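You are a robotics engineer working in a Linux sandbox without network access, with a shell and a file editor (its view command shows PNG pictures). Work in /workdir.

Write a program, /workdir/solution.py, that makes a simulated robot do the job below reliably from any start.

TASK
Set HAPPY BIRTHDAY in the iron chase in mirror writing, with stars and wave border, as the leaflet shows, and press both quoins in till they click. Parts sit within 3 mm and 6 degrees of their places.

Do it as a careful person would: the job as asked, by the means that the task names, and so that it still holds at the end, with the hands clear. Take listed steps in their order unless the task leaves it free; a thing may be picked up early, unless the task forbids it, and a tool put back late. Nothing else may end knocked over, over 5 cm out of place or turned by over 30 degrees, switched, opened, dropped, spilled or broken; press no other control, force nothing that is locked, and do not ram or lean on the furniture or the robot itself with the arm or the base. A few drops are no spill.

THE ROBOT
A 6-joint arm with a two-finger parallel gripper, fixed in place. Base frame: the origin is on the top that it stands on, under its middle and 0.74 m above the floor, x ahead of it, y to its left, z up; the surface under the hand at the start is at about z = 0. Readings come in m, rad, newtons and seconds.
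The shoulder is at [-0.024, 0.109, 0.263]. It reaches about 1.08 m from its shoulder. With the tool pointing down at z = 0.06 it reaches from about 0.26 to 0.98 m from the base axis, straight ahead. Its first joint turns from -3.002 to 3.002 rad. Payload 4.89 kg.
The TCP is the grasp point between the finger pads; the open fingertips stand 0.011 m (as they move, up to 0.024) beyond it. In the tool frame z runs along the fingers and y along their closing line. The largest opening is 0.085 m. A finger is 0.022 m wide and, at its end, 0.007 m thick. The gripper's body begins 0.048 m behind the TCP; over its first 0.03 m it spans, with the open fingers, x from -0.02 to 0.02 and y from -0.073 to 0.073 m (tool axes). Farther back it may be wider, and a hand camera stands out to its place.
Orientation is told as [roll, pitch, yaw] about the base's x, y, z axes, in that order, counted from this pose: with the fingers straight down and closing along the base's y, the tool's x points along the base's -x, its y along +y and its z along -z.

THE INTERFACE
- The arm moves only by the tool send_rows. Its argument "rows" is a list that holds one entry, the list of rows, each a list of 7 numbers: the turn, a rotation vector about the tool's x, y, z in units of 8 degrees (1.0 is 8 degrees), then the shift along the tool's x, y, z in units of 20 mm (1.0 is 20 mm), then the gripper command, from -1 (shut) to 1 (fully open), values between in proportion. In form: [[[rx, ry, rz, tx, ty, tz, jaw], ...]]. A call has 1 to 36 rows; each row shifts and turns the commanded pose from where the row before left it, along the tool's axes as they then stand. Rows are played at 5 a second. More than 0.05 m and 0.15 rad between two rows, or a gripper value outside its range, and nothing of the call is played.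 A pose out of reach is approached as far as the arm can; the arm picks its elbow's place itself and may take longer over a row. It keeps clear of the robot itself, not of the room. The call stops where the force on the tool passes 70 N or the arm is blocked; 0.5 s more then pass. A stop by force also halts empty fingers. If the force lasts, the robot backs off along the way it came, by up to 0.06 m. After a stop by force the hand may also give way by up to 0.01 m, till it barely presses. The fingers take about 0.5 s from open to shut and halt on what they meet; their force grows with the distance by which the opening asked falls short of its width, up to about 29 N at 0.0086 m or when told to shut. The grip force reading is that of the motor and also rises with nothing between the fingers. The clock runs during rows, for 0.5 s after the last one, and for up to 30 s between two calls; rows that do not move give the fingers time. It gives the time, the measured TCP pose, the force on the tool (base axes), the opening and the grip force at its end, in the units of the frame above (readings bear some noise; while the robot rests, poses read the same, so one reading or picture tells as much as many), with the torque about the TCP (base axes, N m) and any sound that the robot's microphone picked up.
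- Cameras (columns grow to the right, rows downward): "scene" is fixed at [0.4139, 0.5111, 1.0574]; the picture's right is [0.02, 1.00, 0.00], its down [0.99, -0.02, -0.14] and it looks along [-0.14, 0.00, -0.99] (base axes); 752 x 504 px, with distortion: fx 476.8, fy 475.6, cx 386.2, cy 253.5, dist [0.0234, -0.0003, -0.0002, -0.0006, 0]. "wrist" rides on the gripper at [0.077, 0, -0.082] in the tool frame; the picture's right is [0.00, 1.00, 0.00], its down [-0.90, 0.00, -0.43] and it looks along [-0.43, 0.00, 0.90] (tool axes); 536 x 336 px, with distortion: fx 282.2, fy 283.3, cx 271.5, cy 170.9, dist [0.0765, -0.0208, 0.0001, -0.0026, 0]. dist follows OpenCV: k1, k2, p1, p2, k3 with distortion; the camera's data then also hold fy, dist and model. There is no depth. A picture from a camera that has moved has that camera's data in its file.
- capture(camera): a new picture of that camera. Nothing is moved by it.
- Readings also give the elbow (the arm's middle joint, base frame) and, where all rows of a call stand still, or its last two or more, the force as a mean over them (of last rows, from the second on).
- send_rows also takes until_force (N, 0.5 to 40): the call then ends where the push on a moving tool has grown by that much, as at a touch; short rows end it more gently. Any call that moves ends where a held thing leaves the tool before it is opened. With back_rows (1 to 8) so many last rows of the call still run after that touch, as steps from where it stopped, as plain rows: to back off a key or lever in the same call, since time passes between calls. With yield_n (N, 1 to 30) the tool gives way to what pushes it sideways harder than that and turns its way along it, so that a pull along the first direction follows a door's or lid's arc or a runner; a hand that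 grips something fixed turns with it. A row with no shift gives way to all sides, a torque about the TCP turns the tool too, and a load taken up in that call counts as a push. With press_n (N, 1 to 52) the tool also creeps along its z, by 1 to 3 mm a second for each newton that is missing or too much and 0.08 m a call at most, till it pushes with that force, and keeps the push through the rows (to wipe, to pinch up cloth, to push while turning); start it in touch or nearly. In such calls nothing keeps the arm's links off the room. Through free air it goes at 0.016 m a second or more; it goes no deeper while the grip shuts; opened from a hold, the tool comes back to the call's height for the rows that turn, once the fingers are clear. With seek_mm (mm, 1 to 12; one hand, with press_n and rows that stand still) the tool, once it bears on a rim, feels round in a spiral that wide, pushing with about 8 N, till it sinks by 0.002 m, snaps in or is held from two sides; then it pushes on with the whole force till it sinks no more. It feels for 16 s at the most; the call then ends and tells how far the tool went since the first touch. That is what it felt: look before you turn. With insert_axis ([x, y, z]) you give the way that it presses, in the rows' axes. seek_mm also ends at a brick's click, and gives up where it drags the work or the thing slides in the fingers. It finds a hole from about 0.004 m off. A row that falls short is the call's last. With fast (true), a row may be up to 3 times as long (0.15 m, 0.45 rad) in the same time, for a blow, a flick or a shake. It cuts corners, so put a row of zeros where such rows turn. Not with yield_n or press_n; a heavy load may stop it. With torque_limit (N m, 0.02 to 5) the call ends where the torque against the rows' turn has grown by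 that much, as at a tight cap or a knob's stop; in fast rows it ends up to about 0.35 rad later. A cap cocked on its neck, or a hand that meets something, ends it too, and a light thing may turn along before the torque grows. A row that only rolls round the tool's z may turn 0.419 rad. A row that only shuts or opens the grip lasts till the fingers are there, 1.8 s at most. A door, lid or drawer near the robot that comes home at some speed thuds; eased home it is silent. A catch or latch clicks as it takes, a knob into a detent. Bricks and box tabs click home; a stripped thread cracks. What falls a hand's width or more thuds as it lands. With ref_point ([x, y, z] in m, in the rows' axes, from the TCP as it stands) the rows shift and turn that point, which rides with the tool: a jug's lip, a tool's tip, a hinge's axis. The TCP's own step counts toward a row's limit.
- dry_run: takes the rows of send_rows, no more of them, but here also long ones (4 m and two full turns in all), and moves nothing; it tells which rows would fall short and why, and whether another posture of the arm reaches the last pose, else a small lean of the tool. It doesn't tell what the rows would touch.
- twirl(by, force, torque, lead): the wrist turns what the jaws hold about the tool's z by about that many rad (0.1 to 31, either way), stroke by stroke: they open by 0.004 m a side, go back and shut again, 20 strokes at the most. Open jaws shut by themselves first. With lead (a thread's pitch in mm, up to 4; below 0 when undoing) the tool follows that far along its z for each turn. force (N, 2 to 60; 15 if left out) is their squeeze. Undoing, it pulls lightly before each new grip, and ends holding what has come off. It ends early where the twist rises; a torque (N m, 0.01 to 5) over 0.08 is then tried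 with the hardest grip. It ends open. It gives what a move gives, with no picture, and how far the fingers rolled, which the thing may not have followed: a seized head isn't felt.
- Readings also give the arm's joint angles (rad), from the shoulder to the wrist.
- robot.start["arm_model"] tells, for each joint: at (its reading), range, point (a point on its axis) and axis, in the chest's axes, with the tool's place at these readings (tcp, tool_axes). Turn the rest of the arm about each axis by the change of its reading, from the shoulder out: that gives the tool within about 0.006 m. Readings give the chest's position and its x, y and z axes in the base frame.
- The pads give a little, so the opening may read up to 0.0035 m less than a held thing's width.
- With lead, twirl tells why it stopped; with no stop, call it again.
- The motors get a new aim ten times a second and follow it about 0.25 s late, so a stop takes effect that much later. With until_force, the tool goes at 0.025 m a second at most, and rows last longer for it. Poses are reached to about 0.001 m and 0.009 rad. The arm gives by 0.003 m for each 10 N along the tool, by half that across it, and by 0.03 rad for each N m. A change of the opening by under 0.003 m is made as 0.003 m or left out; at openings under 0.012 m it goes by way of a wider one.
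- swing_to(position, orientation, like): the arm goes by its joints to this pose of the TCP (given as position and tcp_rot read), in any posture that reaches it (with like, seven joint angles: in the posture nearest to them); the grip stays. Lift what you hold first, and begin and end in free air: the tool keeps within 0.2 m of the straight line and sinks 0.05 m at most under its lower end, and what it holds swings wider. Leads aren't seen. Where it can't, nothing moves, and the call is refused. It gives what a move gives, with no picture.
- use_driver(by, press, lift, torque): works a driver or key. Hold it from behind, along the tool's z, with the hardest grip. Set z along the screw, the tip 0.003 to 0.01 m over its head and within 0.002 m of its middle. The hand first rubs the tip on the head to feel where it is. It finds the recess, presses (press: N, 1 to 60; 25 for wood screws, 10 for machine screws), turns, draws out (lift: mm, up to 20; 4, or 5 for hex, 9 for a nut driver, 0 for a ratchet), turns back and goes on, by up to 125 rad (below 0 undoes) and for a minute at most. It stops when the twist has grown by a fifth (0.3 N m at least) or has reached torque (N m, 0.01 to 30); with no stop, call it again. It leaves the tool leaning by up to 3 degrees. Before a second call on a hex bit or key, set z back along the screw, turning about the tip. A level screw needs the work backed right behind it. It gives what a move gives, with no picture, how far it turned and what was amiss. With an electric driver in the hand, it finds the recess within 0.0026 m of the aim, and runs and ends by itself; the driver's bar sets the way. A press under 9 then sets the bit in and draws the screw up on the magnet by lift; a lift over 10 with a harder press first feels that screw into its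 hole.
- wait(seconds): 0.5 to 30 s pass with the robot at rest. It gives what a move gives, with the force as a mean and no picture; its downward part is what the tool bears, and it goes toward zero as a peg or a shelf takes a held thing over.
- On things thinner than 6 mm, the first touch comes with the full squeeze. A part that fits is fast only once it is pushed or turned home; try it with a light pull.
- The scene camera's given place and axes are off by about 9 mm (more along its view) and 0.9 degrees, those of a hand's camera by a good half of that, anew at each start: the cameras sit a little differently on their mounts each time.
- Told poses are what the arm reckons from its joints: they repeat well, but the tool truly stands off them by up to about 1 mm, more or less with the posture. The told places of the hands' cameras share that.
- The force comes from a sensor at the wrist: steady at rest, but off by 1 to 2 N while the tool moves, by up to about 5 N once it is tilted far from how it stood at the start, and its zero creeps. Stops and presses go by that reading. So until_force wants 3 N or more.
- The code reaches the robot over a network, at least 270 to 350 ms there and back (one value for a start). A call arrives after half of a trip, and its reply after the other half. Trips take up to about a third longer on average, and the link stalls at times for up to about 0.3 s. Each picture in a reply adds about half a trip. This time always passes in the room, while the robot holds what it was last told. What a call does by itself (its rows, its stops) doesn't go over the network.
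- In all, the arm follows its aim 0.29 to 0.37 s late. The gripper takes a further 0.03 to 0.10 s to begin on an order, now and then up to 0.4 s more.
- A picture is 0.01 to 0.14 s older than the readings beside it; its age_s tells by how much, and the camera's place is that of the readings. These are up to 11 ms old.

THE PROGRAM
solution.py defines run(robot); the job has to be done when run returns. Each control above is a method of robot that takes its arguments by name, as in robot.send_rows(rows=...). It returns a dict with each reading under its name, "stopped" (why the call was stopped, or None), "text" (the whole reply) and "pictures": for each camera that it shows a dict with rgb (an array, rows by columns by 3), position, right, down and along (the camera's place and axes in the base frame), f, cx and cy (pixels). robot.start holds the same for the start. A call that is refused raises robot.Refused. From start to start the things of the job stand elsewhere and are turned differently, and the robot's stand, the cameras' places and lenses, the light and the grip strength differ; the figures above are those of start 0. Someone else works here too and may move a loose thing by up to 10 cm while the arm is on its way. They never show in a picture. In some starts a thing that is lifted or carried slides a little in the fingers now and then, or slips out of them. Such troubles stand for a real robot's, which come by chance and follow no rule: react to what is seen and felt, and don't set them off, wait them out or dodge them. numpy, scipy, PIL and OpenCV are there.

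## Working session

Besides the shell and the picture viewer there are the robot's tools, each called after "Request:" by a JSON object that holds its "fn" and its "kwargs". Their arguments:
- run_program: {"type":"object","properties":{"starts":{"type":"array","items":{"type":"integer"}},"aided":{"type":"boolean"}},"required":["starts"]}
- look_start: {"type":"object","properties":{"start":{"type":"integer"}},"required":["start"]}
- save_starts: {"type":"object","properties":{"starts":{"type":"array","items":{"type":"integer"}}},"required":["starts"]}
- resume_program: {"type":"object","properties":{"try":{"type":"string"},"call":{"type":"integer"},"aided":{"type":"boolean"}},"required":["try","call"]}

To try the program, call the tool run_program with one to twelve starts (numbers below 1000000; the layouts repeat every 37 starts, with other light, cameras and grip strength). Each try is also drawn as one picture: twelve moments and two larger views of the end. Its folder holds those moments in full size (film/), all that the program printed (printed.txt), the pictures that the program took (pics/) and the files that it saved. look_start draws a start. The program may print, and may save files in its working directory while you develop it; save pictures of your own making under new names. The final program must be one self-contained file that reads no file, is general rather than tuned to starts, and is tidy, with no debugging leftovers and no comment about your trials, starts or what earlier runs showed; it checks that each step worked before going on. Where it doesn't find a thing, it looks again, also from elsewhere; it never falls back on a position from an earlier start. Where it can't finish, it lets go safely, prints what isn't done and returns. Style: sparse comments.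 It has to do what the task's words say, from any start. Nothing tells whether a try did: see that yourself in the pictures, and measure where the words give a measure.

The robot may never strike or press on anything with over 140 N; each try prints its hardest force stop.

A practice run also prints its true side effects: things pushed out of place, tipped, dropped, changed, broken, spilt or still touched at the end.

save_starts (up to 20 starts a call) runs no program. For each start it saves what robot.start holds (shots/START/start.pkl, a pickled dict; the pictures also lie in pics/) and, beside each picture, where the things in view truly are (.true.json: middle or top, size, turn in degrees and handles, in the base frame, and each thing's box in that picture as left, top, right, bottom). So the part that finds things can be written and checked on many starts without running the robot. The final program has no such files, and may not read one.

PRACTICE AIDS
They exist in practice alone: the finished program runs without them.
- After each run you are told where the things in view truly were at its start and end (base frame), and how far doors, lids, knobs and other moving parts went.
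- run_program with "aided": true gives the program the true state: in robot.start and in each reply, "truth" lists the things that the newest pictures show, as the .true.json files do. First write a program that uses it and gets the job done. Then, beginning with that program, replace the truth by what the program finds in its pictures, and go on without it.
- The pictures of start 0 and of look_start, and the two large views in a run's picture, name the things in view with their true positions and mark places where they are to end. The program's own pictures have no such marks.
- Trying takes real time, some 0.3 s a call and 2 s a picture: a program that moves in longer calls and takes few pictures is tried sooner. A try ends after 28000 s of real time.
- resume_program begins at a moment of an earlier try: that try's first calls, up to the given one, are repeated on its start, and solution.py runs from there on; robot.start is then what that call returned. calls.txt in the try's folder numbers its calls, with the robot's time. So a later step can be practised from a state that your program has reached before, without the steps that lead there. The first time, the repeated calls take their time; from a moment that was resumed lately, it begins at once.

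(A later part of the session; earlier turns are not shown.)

```bash
cd /workdir; cat src/c_view.py src/d_bench.py
```

```text
class Optics:
    """What is learnt about the wrist camera: its error on the mount and its colour cast."""

    def __init__(self):
        self.error = np.eye(4)
        self.bench, self.board, self.board_green = 0.0, 0.6, 0.0


class View:
    """A picture with its camera and its colour maps."""

    def __init__(self, picture, optics, hand=None):
        self.optics = optics
        axes = Rotation.from_matrix(np.c_[picture["right"], picture["down"], picture["along"]])
        self.told = pose(axes.as_matrix(), picture["position"])
        self.focal = np.array([picture["f"], picture.get("fy", picture["f"])])
        self.centre = np.array([picture["cx"], picture["cy"]])
        self.lens = np.array(picture.get("dist", np.zeros(5)), float)
        self.rgb = picture["rgb"]
        logs = np.log(cv2.GaussianBlur(self.rgb.astype(np.float32), (0, 0), 0.7) + 5)
        self.hue = logs[..., 0] - logs[..., 2]
        self.green = logs[..., 1] - (logs[..., 0] + logs[..., 2]) / 2
        self.light = logs[..., :2].mean(-1)
        self.free = np.zeros(self.hue.shape, np.uint8)
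        self.free[3:-3, 3:-3] = 1
        if hand is not None:
            self.hide(*hand)

    @property
    def camera(self):
        return self.told @ self.optics.error

    @cached_property
    def warmth(self):
        """Ink is below 0, the bench 0, the board 1, type wood about 2 and brass above 3."""
        return (self.hue - self.optics.bench) / (self.optics.board - self.optics.bench)

    @cached_property
    def ink(self):
        return -np.clip(self.warmth, -1.2, 1.8)

    @cached_property
    def solid(self):
        """Marks wood and brass; linear in the colours, so that its steps lie on the edges whatever the shading."""
        red, green, blue = cv2.split(cv2.GaussianBlur(self.rgb.astype(np.float32), (0, 0), 0.7))
        excess = (red + green) / 2 - np.exp(1.1 * self.optics.board) * blue
        peak = cv2.GaussianBlur(cv2.dilate(cv2.GaussianBlur(excess, (0, 0), 1), np.ones((9, 9))), (0, 0), 2)
        return np.clip(excess / np.maximum(peak, cv2.GaussianBlur(0.3 * red + 1, (0, 0), 3)), -0.8, 1)

    def hide(self, tool, opening, load=()):
        """Marks the pixels that the fingers and their load cover."""
        half, tip = opening / 2, fingertip(opening)
        shapes = [(load[:, None, :3] + corners([0.004] * 3)).reshape(-1, 3)] if len(load) else []
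        for side in (1, -1):
            pad = lattice((-0.012, 0.012), (side * (half - 0.001), side * (half + 0.009)), (tip + 0.001, tip - 0.04))
            root = lattice((-0.021, 0.021), (side * (half - 0.002), side * (half + 0.04)), (tip - 0.036, tip - 0.05))
            shapes += [pad, root]
        for points in shapes:
            outline = cv2.convexHull(self.project(apply(tool, points), 3).astype(np.int32))
            cv2.fillConvexPoly(self.free, outline, 0)

    def project(self, P, limit=1.3):
        X = apply(inv(self.camera), P)
        xy = X[..., :2] / np.maximum(X[..., 2:], 1e-3)
        x, y = xy[..., 0], xy[..., 1]
        r = np.minimum(x * x + y * y, 1.7)
        k1, k2, p1, p2, k3 = self.lens
        gain = 1 + r * (k1 + r * (k2 + r * k3))
        x, y = np.clip(x, -limit, limit), np.clip(y, -limit, limit)
        bent = np.stack([x * gain + 2 * p1 * x * y + p2 * (r + 2 * x * x),
                         y * gain + 2 * p2 * x * y + p1 * (r + 2 * y * y)], -1)
        return bent * self.focal + self.centre

    @staticmethod
    def pick(image, uv):
        flat = np.reshape(uv, (-1, 2))
        return map_coordinates(image, flat.T[::-1], np.float32, order=1).reshape(uv.shape[:-1])

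    def sees(self, P, boxes=()):
        """Which points are in the picture, and behind neither the fingers nor one of the boxes."""
        seen = self.pick(self.free, self.project(P)) > 0.99
        for T, half in boxes:
            eye = apply(inv(T), self.camera[:3, 3])
            ray = apply(inv(T), P) - eye + 1e-12
            a, b = (-half - eye) / ray, (half - eye) / ray
            enter, leave = np.minimum(a, b).max(-1), np.maximum(a, b).min(-1)
            seen &= (enter > leave) | (enter > 1) | (leave < 0)
        return seen

    def match(self, image, P, tangent, outward, reach, signed=True):
        """Seeks a falling step across each edge point: offset (px), strength, and px per metre of motion."""
        camera = self.camera
        ray = P - camera[:3, 3]
        across = unit(np.cross(tangent, ray))
        across *= np.sign((across * outward).sum(1))[:, None]
        uv = self.project(P)
        along = unit(self.project(P + 1e-4 * tangent) - uv)
        normal = along[:, ::-1] * (1, -1)
        gain = ((self.project(P + 1e-4 * across) - uv) * normal).sum(1, keepdims=True) / 1e-4
        normal *= np.sign(gain)
        steps = np.arange(-2 * np.ceil(reach) - 4, 2 * np.ceil(reach) + 5) / 2
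        spots = uv[:, None] + steps[:, None] * normal[:, None]
        profile = sum(self.pick(image, spots + s * along[:, None]) for s in (-1, 0, 1)) / 3
        slope = -2 * gaussian_filter1d(profile, 1.2, order=1, mode="nearest")
        clear = minimum_filter1d(self.pick(self.free, spots), 9) > 0.99
        slope = (slope if signed else np.abs(slope)) * clear
        best = (slope * np.exp(-0.7 * (steps / reach) ** 2))[:, 3:-3].argmax(1) + 3
        a, b, c = (slope[np.arange(len(P)), best + k] for k in (-1, 0, 1))
        offset = steps[best] + np.clip((c - a) / np.maximum(2 * b - a - c, 1e-6) / 4, -0.5, 0.5)
        return offset, np.maximum(b, 0), across * np.abs(gain)


class Outline:
    """Points on the edges of a model, each with the two faces that meet there."""

    def __init__(self, edges, spacing, creases=np.inf):
        rows, self.creases = [], creases
        for start, end, outward, face, other in edges:
            d = np.subtract(end, start)
            n = round(norm(d) / spacing)
            rows += [(start + d * (i + 0.5) / n, unit(d), outward, face, other) for i in range(n)]
        self.rows = np.array(rows, float)

    @classmethod
    def of_prism(cls, profile, length, spacing):
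        """The silhouette edges of an anticlockwise (x, z) profile drawn out along y."""
        V = np.insert(np.array(profile, float), 1, 0, axis=1)
        normals = unit(np.cross(EY, np.roll(V, -1, 0) - V))
        edges, end = [], EY * length / 2
        for i, (a, b) in enumerate(zip(V, np.roll(V, -1, 0))):
            edges.append((a - end, a + end, normals[i] + normals[i - 1], normals[i], normals[i - 1]))
            edges += [(a + s * end, b + s * end, normals[i] + s * EY, normals[i], s * EY) for s in (1, -1)]
        return cls(edges, spacing)

    @classmethod
    def of_box(cls, half, spacing):
        return cls.of_prism(rectangle(-half[0], half[0], -half[2], half[2]), 2 * half[1], spacing)

    @classmethod
    def of_figures(cls, figures, height, spacing, sunk=False):
        """The outlines of figures, flat or sunk into a top, that have their inside on the left."""
        edges = []
        for figure in figures:
            V = np.c_[figure, np.full(len(figure), height)]
            for a, b in zip(V, np.roll(V, -1, 0)):
                outward = unit(np.cross(b - a, EZ))
                edges.append((a, b, outward, EZ, -outward * sunk))
        return cls(edges, spacing, 0.35)

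    def visible(self, T, view, boxes=()):
        P, directions = apply(T, self.rows[:, 0]), self.rows[:, 1:] @ T[:3, :3].T
        facing = (directions[:, 2:] * unit(view.camera[:3, 3] - P)[:, None]).sum(-1)
        flat = ~self.rows[:, 4].any(1)
        keep = np.where(flat, facing[:, 0] > 0.3, (facing.prod(1) < 0) | (facing.min(1) > self.creases))
        keep &= view.sees(P, boxes)
        return P[keep], directions[keep, 0], directions[keep, 1]


def rectangle(x0, x1, y0, y1):
    return np.array([(x0, y0), (x1, y0), (x1, y1), (x0, y1)], float)


def edge_terms(view, image, outline, T, reach, faint, boxes=(), signed=True):
    """Offsets, weights and their slopes for a twist of the body about its middle and of the camera."""
    P, tangent, outward = outline.visible(T, view, boxes)
    if not len(P):
        return np.zeros(0), np.zeros(0), np.zeros((0, 12))
    offset, strength, g = view.match(image, P, tangent, outward, reach, signed)
    weight = np.minimum(strength / faint, 1) ** 2 / (1 + (offset / (0.5 + 0.35 * reach)) ** 2) ** 2
    R, eye = view.camera[:3, :3], view.camera[:3, 3]
    return offset, weight, np.c_[np.cross(P - T[:3, 3], g), g, -np.cross(P - eye, g) @ R, -g @ R]


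def unbiased(offset, weight, J):
    """Blur makes a closed outline look a little fat or thin; this takes that part out of its terms."""
    share = weight / (weight.sum() + 2)
    return offset - share @ offset, weight, J - share @ J


def nudged(T, x):
    return pose(twist(x)[:3, :3] @ T[:3, :3], T[:3, 3] + x[3:])


def departure(T, start):
    """The nudge that takes start to T."""
    return np.r_[Rotation.from_matrix(T[:3, :3] @ start[:3, :3].T).as_rotvec(), T[:3, 3] - start[:3, 3]]


def normal_equations(terms, slack=0.4 * MM):
    """One picture's least squares; its camera, in the last three columns, may be off by about slack."""
    offset, weight, J = (np.concatenate(column) for column in zip(*terms))
    H, b = J.T @ (J * weight[:, None]), J.T @ (weight * offset)
    K = H[:, -3:] @ inv(H[-3:, -3:] + np.eye(3) / slack ** 2)
    return H - K @ H[-3:], b - K @ b[-3:]


def mosaic(views, name, P, boxes=()):
    """What each view's map of that name shows at the points; NaN where it does not see them."""
    return np.array([np.where(v.sees(P, boxes), v.pick(getattr(v, name), v.project(P)), np.nan) for v in views])


def mean_seen(stack):
    return np.nansum(stack, 0) / np.maximum(np.isfinite(stack).sum(0), 1)


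class Body:
    """A rigid thing's pose, with the pictures that show it and the number and share of edge points found in them."""

    LOOSE = (0.3, 0.3, 0.3, 0.01, 0.01, 0.01)
    FLAT = (1e-5, 1e-5, 0.3, 0.02, 0.02, 1e-6)

    def __init__(self, T, half, views=()):
        self.pose, self.half, self.views = T, half, list(views)
        self.flat, self.support, self.edges = False, 0.0, 0.0

    @property
    def place(self):
        return self.pose[:3, 3]

    @property
    def box(self):
        return self.pose, self.half

    def terms(self, view, reach, boxes):
        raise NotImplementedError

    def fit(self, reaches, spread=None, axes=np.eye(3), boxes=()):
        """Draws the model onto the edges; spread tells how far it may turn about and shift along the axes."""
        root = np.kron(np.eye(2), axes) / (spread or (self.FLAT if self.flat else self.LOOSE))
        start, stiffness = self.pose, root @ root.T
        for reach in reaches:
            H, b, weights = stiffness, -stiffness @ departure(self.pose, start), np.zeros(0)
            for view in self.views:
                terms = self.terms(view, reach, boxes)
                dH, db = normal_equations(terms, 0.4 * MM if len(self.views) > 1 else 1e-6)
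                H, b, weights = H + dH[:6, :6], b + db[:6], np.r_[weights, terms[-1][1]]
            self.pose = nudged(self.pose, np.linalg.solve(H, b))
            self.support, self.edges = weights.sum(), weights.sum() / max(len(weights), 25)
        return self


def calibrate(views, optics, bodies, reaches):
    """Fits the bodies and the camera's mount together."""
    spread = [s for body in bodies for s in (body.FLAT if body.flat else body.LOOSE)] + [0.01] * 3 + [0.005] * 3
    stiffness, n = 1 / np.square(spread), 6 * len(bodies)
    for reach in reaches:
        H, b = np.diag(stiffness), -stiffness * np.r_[np.zeros(n), untwist(optics.error)]
        for view in views:
            terms = []
            for k, body in enumerate(bodies):
                if view in body.views:
                    for offset, weight, J in body.terms(view, reach, [other.box for other in bodies[k + 1:k + 2]]):
                        terms.append((offset, weight, np.c_[np.kron(np.eye(len(bodies))[k], J[:, :6]), J[:, 6:]]))
            dH, db = normal_equations(terms)
            H, b = H + dH / max(reach / 4, 1) ** 2, b + db / max(reach / 4, 1) ** 2
        x = np.linalg.solve(H, b)
        optics.error = optics.error @ twist(x[n:])
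        for body, nudge in zip(bodies, x.reshape(-1, 6)):
            body.pose = nudged(body.pose, nudge)


CHANNELS = [rectangle(-78.5, 78.5, *span) * MM for span in ((27.4, 62.3), (-24.4, 10.6), (-59.3, -40.4))]
LABEL = rectangle(-25.2, 25.2, -78.4, -67) * MM
DEPTH = 10.5 * MM
FLOOR = CHASE_HALF[2] - DEPTH


class Board(Body):
    OUTLINE = Outline.of_box(BOARD_HALF, 0.008)

    def __init__(self, T):
        super().__init__(T, BOARD_HALF)
        self.flat = True

    def terms(self, view, reach, boxes):
        return [edge_terms(view, np.clip(view.warmth, -0.2, 1.2), self.OUTLINE, self.pose, reach, 0.15, boxes)]


class Leaflet(Body):
    """y runs up the sheet, which leans back beside the board."""

    OUTLINE = Outline.of_figures([rectangle(-0.21, 0.21, -0.15, 0.15)], 0, 0.008)

    def __init__(self, board, x=0.0, views=()):
        foot = board @ pose(turn(EX, LEAFLET_SLOPE), (x, 0.173, 0.005 - BOARD_HALF[2]))
        super().__init__(foot @ pose(p=(0, 0.15, 0)), np.array([0.21, 0.15, 0]), views)
        self.flat = True

    def terms(self, view, reach, boxes):
        return [edge_terms(view, view.light, self.OUTLINE, self.pose, reach, 0.08, boxes)]

    @property
    def box(self):
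        side, front = (0.003, 0.001) if self.edges > 0.3 else (0.05, 0.003)
        return box(-self.half - (side, 0, 0.1), self.half + (side, 0.005, front), self.pose)


class Chase(Body):
    """x runs along the channels and y away from the foot."""

    OUTLINE = Outline.of_box(CHASE_HALF, 0.004)
    LABEL = Outline.of_figures([LABEL], CHASE_HALF[2], 0.003)
    RIMS = Outline.of_figures(CHANNELS, CHASE_HALF[2], 0.004, sunk=True)

    def __init__(self, T, views):
        super().__init__(T, CHASE_HALF, views)

    def terms(self, view, reach, boxes):
        return [edge_terms(view, view.green, self.LABEL, self.pose, reach, 0.03, boxes),
                edge_terms(view, view.light, self.OUTLINE, self.pose, reach, 0.04, boxes, signed=False),
                edge_terms(view, view.light, self.RIMS, self.pose, reach, 0.04, boxes, signed=False)]

    def ends_seen(self, boxes):
        """The share found of the edges across the channels, which alone fix the place along them."""
        found = np.zeros(0)
        for view in self.views:
            for _, weight, J in self.terms(view, 2, boxes):
                found = np.r_[found, weight[np.abs(unit(J[:, 3:6]) @ self.pose[:3, 1]) < 0.01]]
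        return found.sum() / max(len(found), 10)

    @property
    def bars(self):
        """The floor and the bars round the channels as boxes."""
        x, y, z = CHASE_HALF
        end = CHANNELS[0][:, 0].max()
        edges = np.unique([-y, y, *np.concatenate(CHANNELS)[:, 1]]).reshape(-1, 2)
        spans = [(-x, x, *edge) for edge in edges] + [(-x, -end, -y, y), (end, x, -y, y)]
        return [box(-CHASE_HALF, (x, y, FLOOR), self.pose)] + [
            box((x0, y0, -z), (x1, y1, z), self.pose) for x0, x1, y0, y1 in spans]


def grid(x, y, step):
    xs, ys = np.arange(*x, step), np.arange(*y, step)
    return lattice(xs, ys, (0,)).reshape(len(xs), len(ys), 3)


def pattern_search(layers, step, size, angles):
    """For each angle the best score and cell; layers pair a map with a pattern as a function of x and y."""
    square, found = grid(*[(-size, size + step / 2)] * 2, step), []
    for angle in angles:
        x, y, _ = np.moveaxis(square @ turn(EZ, angle), -1, 0)
        score = sum(cv2.filter2D(np.float32(image), -1, np.float32(pattern(x, y)), borderType=cv2.BORDER_CONSTANT)
                    for image, pattern in layers)
        found.append((score.max(), angle, np.unravel_index(score.argmax(), score.shape)))
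    return sorted(found, reverse=True)


def find_board(picture):
    """The board's pose from the scene picture: x points away from the robot, y toward the leaflet."""
    view, step = View(picture, Optics()), 0.006
    P = grid((-0.8, 1.2), (-1.2, 1.2), step) + EZ * 2 * BOARD_HALF[2]
    wood = np.clip((mean_seen(mosaic([view], "hue", P)) - 0.25) / 0.1, 0, 1)

    def pattern(x, y):
        outside = np.maximum(np.abs(x) - BOARD_HALF[0], np.abs(y) - BOARD_HALF[1])
        return np.clip(-outside / step, -1, 1) * (np.abs(outside) < 0.04)

    _, angle, cell = pattern_search([(wood, pattern)], step, 0.48, np.arange(0, 180, 2) * DEG)[0]
    backward = turn(EZ, angle)[:, 0] @ P[cell] < 0
    return pose(turn(EZ, angle + np.pi * backward), P[cell] - EZ * BOARD_HALF[2])


def find_leaflet(views, board):
    fits = [Leaflet(board, x, views).fit((10, 8, 5, 3, 2)) for x in np.arange(-0.06, 0.07, 0.012)]
    best = max(fits, key=lambda fit: fit.support)
    return best if best.edges > 0.3 else Leaflet(board)


def room_boxes(board, leaflet, margin=0.0):
    """The leaflet, the shelf and the walls."""
    bench = board @ pose(p=-EZ * BOARD_HALF[2])
    boxes = [leaflet.box, box((-2, 0.072, 0.54), (1, 0.5, 1.2), bench),
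             box((-2, 0.39, 0), (1, 0.6, 1), bench), box((0.62, -1, 0), (0.8, 1, 1), bench)]
    return [(T, half + margin) for T, half in boxes]


def learn_colours(views, optics, board):
    on_board = apply(board, grid((-0.33, 0.33), (-0.11, 0.11), 0.01))
    on_bench = apply(board, grid((-0.2, 0.45), (-0.3, -0.19), 0.01))
    optics.board = np.nanpercentile(mosaic(views, "hue", on_board), 65)
    optics.board_green = np.nanmedian(mosaic(views, "green", on_board))
    optics.bench = np.nanmedian(mosaic(views, "hue", on_bench))


def find_chase(views, board, boxes=()):
    step = 0.002
    P = apply(board, grid((-0.4, 0.4), (-0.34, 0.16), step) + EZ * (BOARD_HALF[2] + 2 * CHASE_HALF[2]))
    yellow = mean_seen(mosaic(views, "green", P))
    yellow = np.clip((yellow - np.median(yellow)) / 0.15, 0, 1)
    cold = np.clip(2 - 3 * mean_seen(mosaic(views, "warmth", P)), -1, 1)

    def inside(x, y, figure, margin=0.0):
        (x0, y0), (x1, y1) = figure.min(0) - margin, figure.max(0) + margin
        return 1.0 * ((x > x0) & (x < x1) & (y > y0) & (y < y1))

    def label(x, y):
        return 4 * (3 * inside(x, y, LABEL) - inside(x, y, LABEL, 0.008))

    def iron(x, y):
        return 0.1 * (inside(x, y, corners(CHASE_HALF[:2])) - inside(x, y, LABEL))

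    found = pattern_search([(yellow, label), (cold, iron)], step, 0.134, np.arange(0, 360, 3) * DEG)
    fits = []
    for _, angle, cell in found[:5]:
        start = pose(board[:3, :3] @ turn(EZ, angle), P[cell] - EZ * CHASE_HALF[2])
        fits.append(Chase(start, views).fit((8, 8, 6, 4, 3, 2), [0.05] * 3 + [0.01, 0.01, 0.004], boxes=boxes))
    return max(fits, key=lambda fit: fit.edges)
```

```bash
cd /workdir; cat src/e_parts.py src/f_world.py
```

```text
# Width of each block (mm), then the figures of its mirrored face (0.1 mm); holes run clockwise.
FACES = {
    "*": (21, "0,85 -22,23 -89,21 -39,-20 -55,-85 0,-50 55,-85 39,-20 89,21 22,23"),
    "A": (18, "46,146 -46,146 -73,-146 -20,-146 -16,-104 16,-104 20,-146 73,-146", "0,75 12,-53 -12,-53"),
    "B": (17, "67,146 -15,146 -48,130 -62,90 -60,45 -44,17 -62,-10 -68,-60 -60,-115 -25,-146 67,-146",
          "-8,38 -8,98 14,98 14,38", "-9,-96 -9,-14 15,-14 15,-96"),
    "D": (17, "68,146 -20,146 -52,130 -68,90 -68,-90 -52,-130 -20,-146 68,-146", "-13,-96 -13,96 13,96 13,-96"),
    "E": (15, "56,146 -54,146 -54,88 -2,88 -2,31 -51,31 -51,-25 -2,-25 -2,-92 -56,-92 -56,-146 56,-146"),
    "H": (18, "68,146 13,146 13,44 -13,44 -13,146 -68,146 -68,-146 -13,-146 -13,-20 13,-20 13,-146 68,-146"),
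    "I": (12, "25,146 -25,146 -25,-146 25,-146"),
    "N": (18, "69,146 9,146 -8,60 -15,146 -69,146 -69,-146 -12,-146 7,-60 12,-146 69,-146"),
    "P": (19, "68,146 -15,146 -50,128 -67,85 -67,25 -50,-15 -18,-32 15,-32 15,-146 68,-146",
          "-11,23 -11,93 13,93 13,23"),
    "R": (20, "68,146 -20,146 -54,127 -68,85 -66,35 -47,6 -64,-25 -64,-146 -8,-146 -8,-20 11,-20 11,-146 68,-146",
          "-10,42 -10,92 9,92 9,42"),
    "S": (19, "0,150 -45,133 -66,95 -66,64 -14,64 -8,92 10,92 10,62 -55,-5 -68,-50 -62,-110 -35,-143 5,-150 "
              "48,-132 66,-90 66,-36 11,-36 8,-92 -14,-92 -12,-48 52,20 66,70 60,115 35,143"),
    "T": (15, "60,146 -60,146 -60,90 -26,90 -26,-146 26,-146 26,90 60,90"),
    "Y": (20, "69,146 19,146 0,62 -19,146 -69,146 -24,-45 -24,-146 24,-146 24,-45 69,146")}
QUOIN_PROFILE = np.array([(-5.5, -11), (5.5, -11), (9, -3.5), (9, 11), (-9, 11), (-9, -3.5)]) * MM
RELIEF = 2 * MM


class Kind:
    """A sort of part, standing upright: x runs along its channel and y across it."""

    def __init__(self, name, size, figures=(), profile=None):
        self.name, self.half = name, np.array(size) * MM / 2
        x, y, z = self.half
        self.wooden = profile is None
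        if self.wooden:
            profile = rectangle(-x, x, -z, z - RELIEF)
        self.flank = profile[profile[:, 0] > x - 1e-6, 1]
        self.blank = Kind(name, size) if figures else self
        self.outline = Outline.of_prism(profile, 2 * y, 0.002 if x < 0.05 else 0.003)
        self.glyph = Outline.of_figures(figures, z, 0.0015) if figures else None
        if figures:
            self.face = grid((0.0008 - x, x - 0.0005), (0.001 - y, y - 0.0007), 0.0008)
            self.face += EZ * z - self.face.mean((0, 1))
            fine = np.zeros(np.array(self.face.shape[:2]) * 8, np.float32)
            spots = [((f - self.face[0, 0, :2]) / 0.0001 + 3.5)[:, ::-1].round().astype(np.int32) for f in figures]
            cv2.fillPoly(fine, spots, 1)
            self.stamp = cv2.resize(cv2.GaussianBlur(fine, (0, 0), 6), None, None, 1 / 8, 1 / 8, cv2.INTER_AREA)


def parse_figure(text):
    return np.array([point.split(",") for point in text.split()], float) * MM / 10


def wave_figure():
    x = np.linspace(-74, 74, 73)
    lower = np.c_[x, 3.5 * np.sin(x * np.pi * 6 / 74) - 2.1] * MM
    return np.vstack([lower, -lower])


TYPE = {name: Kind(name, (width, 34, 23), [*map(parse_figure, faces)]) for name, (width, *faces) in FACES.items()}
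UNREAD = [Kind("?", (width, 34, 23)) for width in (12, 15, 17.5, 20)]
QUOIN = Kind("quoin", (18, 34, 22), profile=QUOIN_PROFILE)
WAVE = Kind("wave", (156, 17, 23), [wave_figure()])
CLUTTER = Kind("clutter", (30, 30, 26))


class Part(Body):
    def __init__(self, kind, T, views=()):
        super().__init__(T, kind.half, views)
        self.kind, self.sure, self.staged = kind, False, False

    def terms(self, view, reach, boxes):
        shape = unbiased(*edge_terms(view, view.solid, self.kind.outline, self.pose, reach, 0.15, boxes))
        if not self.kind.glyph:
            return [shape]
        face = unbiased(*edge_terms(view, view.ink, self.kind.glyph, self.pose, reach, 0.25, boxes))
        return [(shape[0], 0.4 * shape[1], shape[2]), face]

    @property
    def certain(self):
        return self.sure and (self.flat or len(self.views) > 2)

    @property
    def up(self):
        """The part's own axis that points most nearly upward."""
        row = self.pose[2, :3]
        return np.sign(row) * (np.arange(3) == np.abs(row).argmax())

    def shown(self):
        """Whether the pictures bear the pose out."""
        facing = max(unit(view.camera[:3, 3] - self.place) @ self.pose[:3, 2] for view in self.views)
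        if self.kind.glyph and facing > 0.55:
            return self.likeness() > 0.75
        return Part(self.kind.blank, self.pose, self.views).fit((2,), [1e-5] * 6).edges > 0.25

    def agreement(self):
        """The share of edges that lie where they should, forgiving each picture a slight shift."""
        singles = [Part(self.kind, self.pose, [view]) for view in self.views]
        return np.mean([part.fit((2, 1.5, 1), [1e-4] * 3 + [5e-4] * 3).edges for part in singles])

    def likeness(self):
        """How well the face in the pictures matches this kind's."""
        P, scores = apply(self.pose, self.kind.face), [(0, 1e-6)]
        for view in self.views:
            ray = view.camera[:3, 3] - self.place
            facing, seen = unit(ray) @ self.pose[:3, 2], view.sees(P)
            if facing > 0.45 and seen.sum() > 0.7 * min(seen.size, 1200):
                pair = view.pick(view.ink, view.project(P))[seen], self.kind.stamp[seen]
                scores.append((np.prod([unit(a - a.mean()) for a in pair], 0).sum(), (facing / (ray @ ray)) ** 2))
        return np.average([s for s, _ in scores], weights=[w for _, w in scores])

    def inked(self):
        """1 if the pictures show ink on the top face, -1 if they show it bare, else 0."""
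        x, y, z = self.half
        P = apply(self.pose, lattice(np.linspace(-x, x, 24)[4:-4], np.linspace(-y, y, 14)[3:-3], (z - 0.001,)))
        shares = []
        for view in self.views if self.kind.wooden else ():
            facing, seen = unit(view.camera[:3, 3] - self.place) @ self.pose[:3, 2], view.sees(P)
            if facing > 0.4 and seen.mean() > 0.6:
                shares.append(np.mean(view.pick(view.warmth, view.project(P))[seen] < 0.8))
        return np.clip(np.mean(shares) / 0.08 - 1, -1, 1) if shares else 0


def best_views(views, point, boxes, count=5):
    """Near views that show the point, from directions as different as can be."""
    around = point + corners((0.015, 0.015, 0.008))
    rays = {v: v.camera[:3, 3] - point for v in views if v.sees(around).sum() > 6 and v.sees(point[None] + EZ * 0.005, boxes)[0]}
    chosen = []
    while rays and len(chosen) < count:
        def worth(v):
            novelty = min([norm(unit(rays[v]) - unit(c.camera[:3, 3] - point)) for c in chosen] + [0.5])
            return (novelty + 0.15) * unit(rays[v])[2] ** (1 if chosen else 3) / norm(rays[v]) ** 2
        chosen.append(max(rays, key=worth))
        del rays[chosen[-1]]
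    return chosen


def read_face(views, T, angles):
    """The block that best matches the pictures near the pose T, turned about its z by one of the angles."""
    guesses = {}
    square = grid((-0.028, 0.0281), (-0.028, 0.0281), 0.0008) + EZ * 0.0115
    for view in sorted(views, key=lambda v: -unit(v.camera[:3, 3] - T[:3, 3]) @ T[:3, 2])[:2]:
        for angle in angles:
            R = T[:3, :3] @ turn(EZ, angle)
            P = square @ R.T + T[:3, 3]
            image = view.pick(view.ink, view.project(P))
            for kind in TYPE.values():
                scores = cv2.matchTemplate(image, kind.stamp, cv2.TM_CCOEFF_NORMED)
                cell = np.unravel_index(scores.argmax(), scores.shape)
                if scores[cell] > guesses.get((kind, view), (-1,))[0]:
                    guesses[kind, view] = scores[cell], kind, pose(R, P[cell] - R @ kind.face[0, 0])
    guesses = sorted(guesses.values(), key=lambda guess: -guess[0])[:4]
    return proofread(max((Part(kind, T, views).fit((6, 5, 4, 3, 2, 2)) for _, kind, T in guesses), key=Part.likeness))


def proofread(part):
    """Tries every letter, either way round, in the part's place."""
    rivals = [Part(kind, part.pose @ pose(turn(EZ, a)), part.views) for kind in TYPE.values() for a in (0, np.pi)]
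    rivals = [rival.fit((3, 2, 2)) for rival in sorted(rivals, key=Part.likeness)[-4:]]
    *others, best = sorted(rivals, key=Part.likeness)
    margin = best.likeness() - max(p.likeness() for p in others if p.kind is not best.kind or p.kind.name not in "INS")
    best.sure = best.likeness() > 0.8 and margin > 0.04
    return best


def resting(kind, R, point, level):
    return pose(R, (*point[:2], level + np.abs(R[2]) @ kind.half))


def heading_of(T):
    return np.arctan2(T[1, 0], T[0, 0])


class Bench:
    """Where everything stands, as the wrist camera finds it."""

    STEP = 0.002

    def __init__(self, arm):
        self.arm, self.optics = arm, Optics()
        self.mount = inv(arm.tool) @ View(arm.robot.start["pictures"]["wrist"], self.optics).told
        self.board = self.chase = None
        self.surveyed = False
        self.views, self.loose, self.placed, self.locked = [], [], {}, set()

    @property
    def parts(self):
        return self.loose + list(self.placed.values())

    def boxes(self, but=None):
        return [part.box for part in self.parts if part is not but]

    def level(self, P):
        """The height of what lies under the points."""
        height = np.zeros(np.shape(P)[:-1])
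        for body in (self.board, self.chase):
            over = (np.abs(apply(inv(body.pose), P)[..., :2]) < body.half[:2]).all(-1)
            height = np.where(over, body.place[2] + body.half[2], height)
        return height

    def floors(self, point):
        """The heights on which a part at the point may rest."""
        level = float(self.level(point))
        return [level, level - DEPTH] if level > 0.012 else [level]

    def settle(self, part):
        """Lays the part flat on the bench or the board, where the pictures show it nearly so."""
        heights = np.sort(apply(part.pose, corners(part.half))[:, 2])[:4]
        level = self.level(part.place + corners((0.004, 0.004, 0))).max()
        part.flat = np.ptp(heights) < 0.006 and abs(heights.mean() - level) < 0.008 and level < 0.012
        if part.flat:
            R = part.pose[:3, :3]
            part.pose = resting(part.kind, align(R @ part.up, EZ) @ R, part.place, level)
            part.fit((5, 3, 2, 2))
        return part

    def traces(self, views, voids):
        """The bench's cells, and how much each looks like a part that is not known yet."""
        P = apply(self.board.pose, grid((-0.48, 0.48), (-0.38, 0.196), self.STEP))
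        level = self.level(P)
        P[..., 2] = level + np.where(level > 0.02, 0.004, 0.011)
        label = box((*LABEL.min(0), 0.009), (*LABEL.max(0), 0.01), self.chase.pose)
        stack = []
        for view in views:
            warmth = view.warmth.copy()
            for T, half in [label, *voids, *self.boxes()]:
                hull = cv2.convexHull(view.project(apply(T, corners(half + 0.002))).astype(np.int32))
                cv2.fillConvexPoly(warmth, hull, 0.55)
            stack.append(np.where(view.sees(P, self.arm.STAND), view.pick(warmth, view.project(P)), np.nan))
        stack = np.array(stack)
        bare = (box_distance(self.board.box, P) > 0.008) & (level == 0)
        wood = mean_seen(np.clip((stack - np.where(bare, 0.55, 1.3)) / 0.5, 0, 1))
        ink = mean_seen(np.clip((np.where(level > 0, 0.55, -0.2) - stack) / 0.4, 0, 1))
        ink *= (level < 0.02) & (cv2.dilate(wood, np.ones((7, 7))) > 0.3)
        return P, np.minimum(wood + ink, 1) * (box_distance(self.arm.room[0], P) > -0.006)

    def spots(self, views, voids, bars=True):
        """Unexplained blobs as (middle, heading of the long side, whether it is a long bar)."""
        if not views:
            return []
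        P, trace = self.traces(views, voids)

        def bar(x, y):
            inside = (np.abs(x) < 0.074) & (np.abs(y) < 0.006)
            fringe = (np.abs(x) < 0.095) & (np.abs(y) < 0.025) & ((np.abs(x) > 0.085) | (np.abs(y) > 0.018))
            return inside / inside.sum() - 0.3 * fringe / fringe.sum()

        if bars and not any(part.kind is WAVE for part in self.parts):
            score, angle, cell = pattern_search([(trace, bar)], self.STEP, 0.1, np.arange(0, 180, 3) * DEG)[0]
            if score > 0.6:
                return [(P[cell], heading_of(self.board.pose) + angle, True)]
        smooth, found = cv2.GaussianBlur(trace, (0, 0), 3), []
        peaks = np.argwhere((smooth > 0.3) & (smooth == cv2.dilate(smooth, np.ones((11, 11)))))
        for cell in sorted(map(tuple, peaks), key=lambda cell: -smooth[cell]):
            middle = P[cell]
            for _ in range(3):
                near = norm((P - middle)[..., :2], axis=-1) < 0.022
                middle = np.average(P[near], 0, trace[near] ** 2)
            long = np.linalg.eigh(np.cov(P[near][:, :2].T, aweights=trace[near] ** 2))[1][:, 1]
            found.append((middle, np.arctan2(long[1], long[0]), False))
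        return found

    def read_shape(self, kinds, turns, views, point, heading):
        """The kind and turn that fit the silhouettes best, or None."""
        parts = [Part(kind, resting(kind, turn(EZ, heading) @ R, point, level), views).fit((8, 7, 6, 4, 3))
                 for kind in kinds for R in turns for level in self.floors(point)]
        ranking = []
        for part in sorted(parts, key=lambda part: -part.edges - 0.1 * part.inked())[:8]:
            P = apply(self.settle(part.fit((3, 2, 2))).pose, corners(part.half))
            adrift = abs((P[:, 2] - self.level(P)).min()) if not part.flat and self.level(P).max() < 0.012 else 0
            ranking.append((part.agreement() + 0.15 * part.inked() - 25 * max(adrift - 0.002, 0), part))
        score, best = max(ranking, key=lambda entry: entry[0])
        rival = max([s for s, part in ranking if part.pose[:3, 2] @ best.pose[:3, 2] < 0.8] + [0])
        best.sure = len(views) > 2 and score > max(rival + 0.08, 0.35)
        best.note = sorted([float(round(s, 2)) for s, _ in ranking])[::-1]
        return best if score > 0.2 else None

    def identify(self, views, point, heading, long):
        """What the pictures show at the spot, or None."""
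        quarter = np.pi / 2
        if not views:
            return None
        if long:
            bar = self.read_shape([WAVE.blank], [turn(EX, a) for a in np.arange(0, 360, 30) * DEG], views, point, heading)
            if bar:
                bar.kind = WAVE
                bar.fit((4, 3, 2, 2))
            return bar
        turns = [turn(EY, k * quarter) for k in range(4)]
        turns += [turn(EZ, k * quarter) @ turn(EX, quarter) for k in range(4)]
        patch = point + lattice((-0.004, 0, 0.004), (-0.004, 0, 0.004), (0.004,))
        if np.nanmedian(mosaic(views, "green", patch)) - self.optics.board_green > 0.22:
            return self.read_shape([QUOIN], turns, views, point, heading - quarter)
        uprights = [resting(TYPE["I"], np.eye(3), point, level) for level in self.floors(point)]
        part = max((read_face(views, T, np.arange(0, 360, 6) * DEG) for T in uprights), key=Part.likeness)
        if part.likeness() > 0.75:
            return self.settle(part)
        shape = self.read_shape(UNREAD, turns, views, point, heading - quarter)
        if shape and shape.inked() > 0:
            part = read_face(views, shape.pose, np.array([-6, 0, 6, 174, 180, 186]) * DEG)
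            if part.sure:
                return self.settle(part)
        return shape

    def snap(self, hidden=()):
        picture = self.arm.robot.capture(camera="wrist")["pictures"]["wrist"]
        return View(picture, self.optics, (self.arm.tool, self.arm.opening, hidden))

    def look(self, point, direction=-EZ, distance=0.15, q6=None):
        """Pictures the point from about that direction and distance; gives a list of one view, or of none."""
        arm, cameras, cost = self.arm, [], []
        side = unit(np.cross(direction, (0.3, 1, 0.1)))
        rolls = np.array([turn(EZ, a) @ DOWN for a in np.arange(0, 360, 15) * DEG])
        for off, round_about in [(0, 0), *lattice((12, 24, 36, 48), range(0, 360, 45))]:
            ray = turn(direction, round_about * DEG) @ turn(side, off * DEG) @ direction
            for far in (1, 1.2, 1.5):
                cameras += [pose(R, point - ray * distance * far) for R in align(-EZ, ray) @ rolls]
                cost += [off / 8 + 8 * (far - 1)] * len(rolls)
        tools = np.array(cameras) @ inv(self.mount)
        cost += 0.5 * arm.effort(tools) + 2 * tools[:, 2, 2]
        if q6 is not None:
            cost += 3 * np.abs(arm.model.solve(tools)[0][:, 5] - q6)
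        cost[arm.clearance(tools, 0.085, self.boxes(), TRAVEL_FLOOR, arm.load) < 0.01] = np.inf
        for k in np.argsort(cost)[:21:10]:
            if np.isfinite(cost[k]):
                try:
                    arm.travel(tools[k], self.boxes(), 0 if len(arm.load) else 0.085)
                except Trouble as trouble:
                    print("Trying another viewpoint:", trouble)
                    continue
                self.views.append(self.snap(arm.load))
                return self.views[-1:]
        return []

    def sweep(self, lanes):
        for y in lanes:
            stations = apply(self.board.pose, lattice(np.linspace(-0.36, 0.36, 5), (y,), (0,)))
            gaps = norm(stations - self.arm.tool[:3, 3], axis=1)
            for point in stations[::1 if gaps[0] < gaps[-1] else -1]:
                self.look(point, distance=0.25)

    def survey(self):
        """Pictures the whole bench, learns the camera, and finds the board, the chase and the parts."""
        arm, self.views = self.arm, []
        if not self.surveyed:
            self.board = Board(find_board(arm.robot.capture(camera="scene")["pictures"]["scene"]))
            arm.room = room_boxes(self.board.pose, Leaflet(self.board.pose), 0.035)
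        self.sweep((-0.25, -0.07))
        self.board.views = self.views
        if not self.surveyed:
            learn_colours(self.views, self.optics, self.board.pose)
            calibrate(self.views, self.optics, [self.board], (40, 40, 40, 30, 30, 20, 20, 12, 12, 8, 8, 5))
            if self.board.fit((4, 3)).edges < 0.3:
                raise Trouble("the board is not found")
            arm.room = room_boxes(self.board.pose, Leaflet(self.board.pose))
        self.sweep((0.1,))
        for point in apply(self.board.pose, lattice(np.arange(-0.42, 0.45, 0.06), np.arange(-0.32, 0.17, 0.06), (0.01,))):
            around = point + corners((0.025, 0.025, 0))
            free = min(box_distance(body, point) for body in arm.STAND) > 0.03
            if free and not np.any([view.sees(around) for view in self.views], 0).all():
                self.look(point, distance=0.25)
        if self.surveyed:
            self.board.fit((20, 12, 8, 5, 3))
            self.take_stock(self.views)
            return
        self.chase = find_chase(self.views, self.board.pose)
        for q6, distance in ((-2.4, 0.2), (-0.8, 0.27), (0.8, 0.2), (2.4, 0.27)):
            self.look(self.chase.place, distance=distance, q6=q6)
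        self.chase = find_chase(self.views, self.board.pose)
        calibrate(self.views, self.optics, [self.board, self.chase], (6, 5, 4, 3, 3, 2, 2))
        if self.chase.fit((2,)).edges < 0.25:
            raise Trouble("the chase is not found")
        self.surveyed = True
        arm.room = room_boxes(self.board.pose, find_leaflet(self.views, self.board.pose))
        self.find_parts()
        letters = [part for part in self.loose if part.flat and part.kind.glyph]
        calibrate(self.views, self.optics, [self.board, self.chase, *letters], (3, 3, 2, 2))
        for part in self.loose:
            part.fit((3, 2, 2))

    def search(self, point):
        """Looks afresh at the surroundings of the point and at the chase."""
        self.views = []
        for place in [point] * int(norm((point - self.chase.place)[:2]) > 0.02) + [self.chase.place]:
            for q6 in (-1.5, 1.5):
                self.look(place * (1, 1, 0), distance=0.26, q6=q6)
        self.take_stock(self.views)

    def take_stock(self, views):
        """Drops what the views do not bear out, and adds what is new in them."""
        if not self.follow_chase(views):
            found = find_chase(views, self.board.pose)
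            if found.edges < 0.25:
                raise Trouble("the chase is not found")
            self.move_chase(found.pose)
        for slot in [slot for slot in self.placed if slot.channel not in self.locked]:
            if self.seated(slot, views) is False and not self.checked_closely(slot):
                del self.placed[slot]
        for part in list(self.loose):
            near = best_views(views, part.place, self.boxes(part))
            if near and not (part.sure and self.confirm(part, near)):
                self.loose.remove(part)
        self.find_parts()

    def move_chase(self, T):
        for part in self.placed.values():
            part.pose = T @ inv(self.chase.pose) @ part.pose
        self.chase.pose = T

    def follow_chase(self, views, boxes=()):
        """Refits the chase near its known place, and tells whether it is there."""
        spread = (0.01, 0.01, 0.03, 0.004, 0.004, 0.002)
        chase = Chase(self.chase.pose, views).fit((8, 6, 4, 3, 2, 2), spread, boxes=[*boxes, *self.boxes()])
        self.last_chase = np.array([chase.edges, chase.ends_seen([*boxes, *self.boxes()])]) / 10
        found = chase.edges > 0.22 and chase.ends_seen([*boxes, *self.boxes()]) > 0.1
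        if found:
            self.move_chase(chase.pose)
        return found

    def confirm(self, part, views):
        """Refits a loose part, and tells whether it still lies about where it did."""
        if not views:
            return False
        spread = None if part.flat else (0.03, 0.03, 0.1, 0.004, 0.004, 0.001)
        seen = Part(part.kind, part.pose, views)
        seen.flat = part.flat
        seen.fit((8, 6, 4, 3, 2, 2), spread, boxes=self.boxes(part))
        self.last_seen = seen
        if seen.shown():
            part.pose = seen.pose
        return seen.shown()

    def seated(self, slot, views):
        """Whether the slot's part sits in its place; None if the views do not show the place."""
        part, target = self.placed[slot], self.chase.pose @ slot.seat
        views = best_views(views, target[:3, 3] + EZ * 0.008, ())
        if not views:
            return None
        seen = Part(part.kind, part.pose, views)
        seen.fit((6, 4, 3, 2, 2), (0.03, 0.03, 0.05, 0.003, 0.002, 0.002), target[:3, :3], self.boxes(part) + self.chase.bars)
        miss = untwist(inv(target) @ seen.pose)
        self.last_seen, self.last_miss = seen, miss
        if not seen.shown() or norm(miss[3:]) > 0.005 or norm(miss[:3]) > 6 * DEG:
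            return False
        part.pose = seen.pose
        return True

    def checked_closely(self, slot):
        """Whether the slot's part sits in its place, by new pictures from close above."""
        seat = self.chase.pose @ slot.seat
        for lean in (0, 0.4, -0.4):
            views = self.look(seat[:3, 3], unit(lean * seat[:3, 1] - EZ), 0.17)
            self.follow_chase(views)
            ok = self.seated(slot, views)
            log("closely", slot.kind.name, ok, self.last_seen, self.last_miss)
            if ok:
                return True
        return False

    def find_parts(self):
        voids = []
        for _ in range(5):
            spots = self.spots(self.views, voids)
            if not spots:
                break
            while spots:
                spot = spots.pop(np.argmin([norm(point - self.arm.tool[:3, 3]) for point, *_ in spots]))
                if all(box_distance(body, spot[0]) > 0.003 for body in self.boxes()):
                    part = self.identify(best_views(self.views, spot[0], self.boxes()), *spot)
                    part = part if part and part.certain else self.study(*spot)
                    if part:
                        self.loose.append(part)
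                    else:
                        voids.append(box(spot[0] - 0.02, spot[0] + 0.02))

    def study(self, point, heading, long):
        """Looks closely from one side after another till it is plain what lies at the spot; None if nothing does."""
        distance = 0.2 if long else 0.15
        views = self.look(point, distance=distance)
        near = [spot for spot in self.spots(views, (), long) if norm((spot[0] - point)[:2]) < 0.03]
        if not near:
            return None
        point, heading, long = min(near, key=lambda spot: norm(spot[0] - point))
        part = self.identify(views, point, heading, long)
        sides = (0, 180, 90, 270) if part and part.kind is QUOIN else (90, 270, 0, 180)
        for side in sides:
            if part and part.certain:
                break
            views += self.look(point, unit(turn(EZ, heading + side * DEG) @ EX * 1.1 - EZ), distance)
            part = self.identify(views, point, heading, long)
        return part or Part(CLUTTER, resting(CLUTTER, np.eye(3), point, float(self.level(point))))
```

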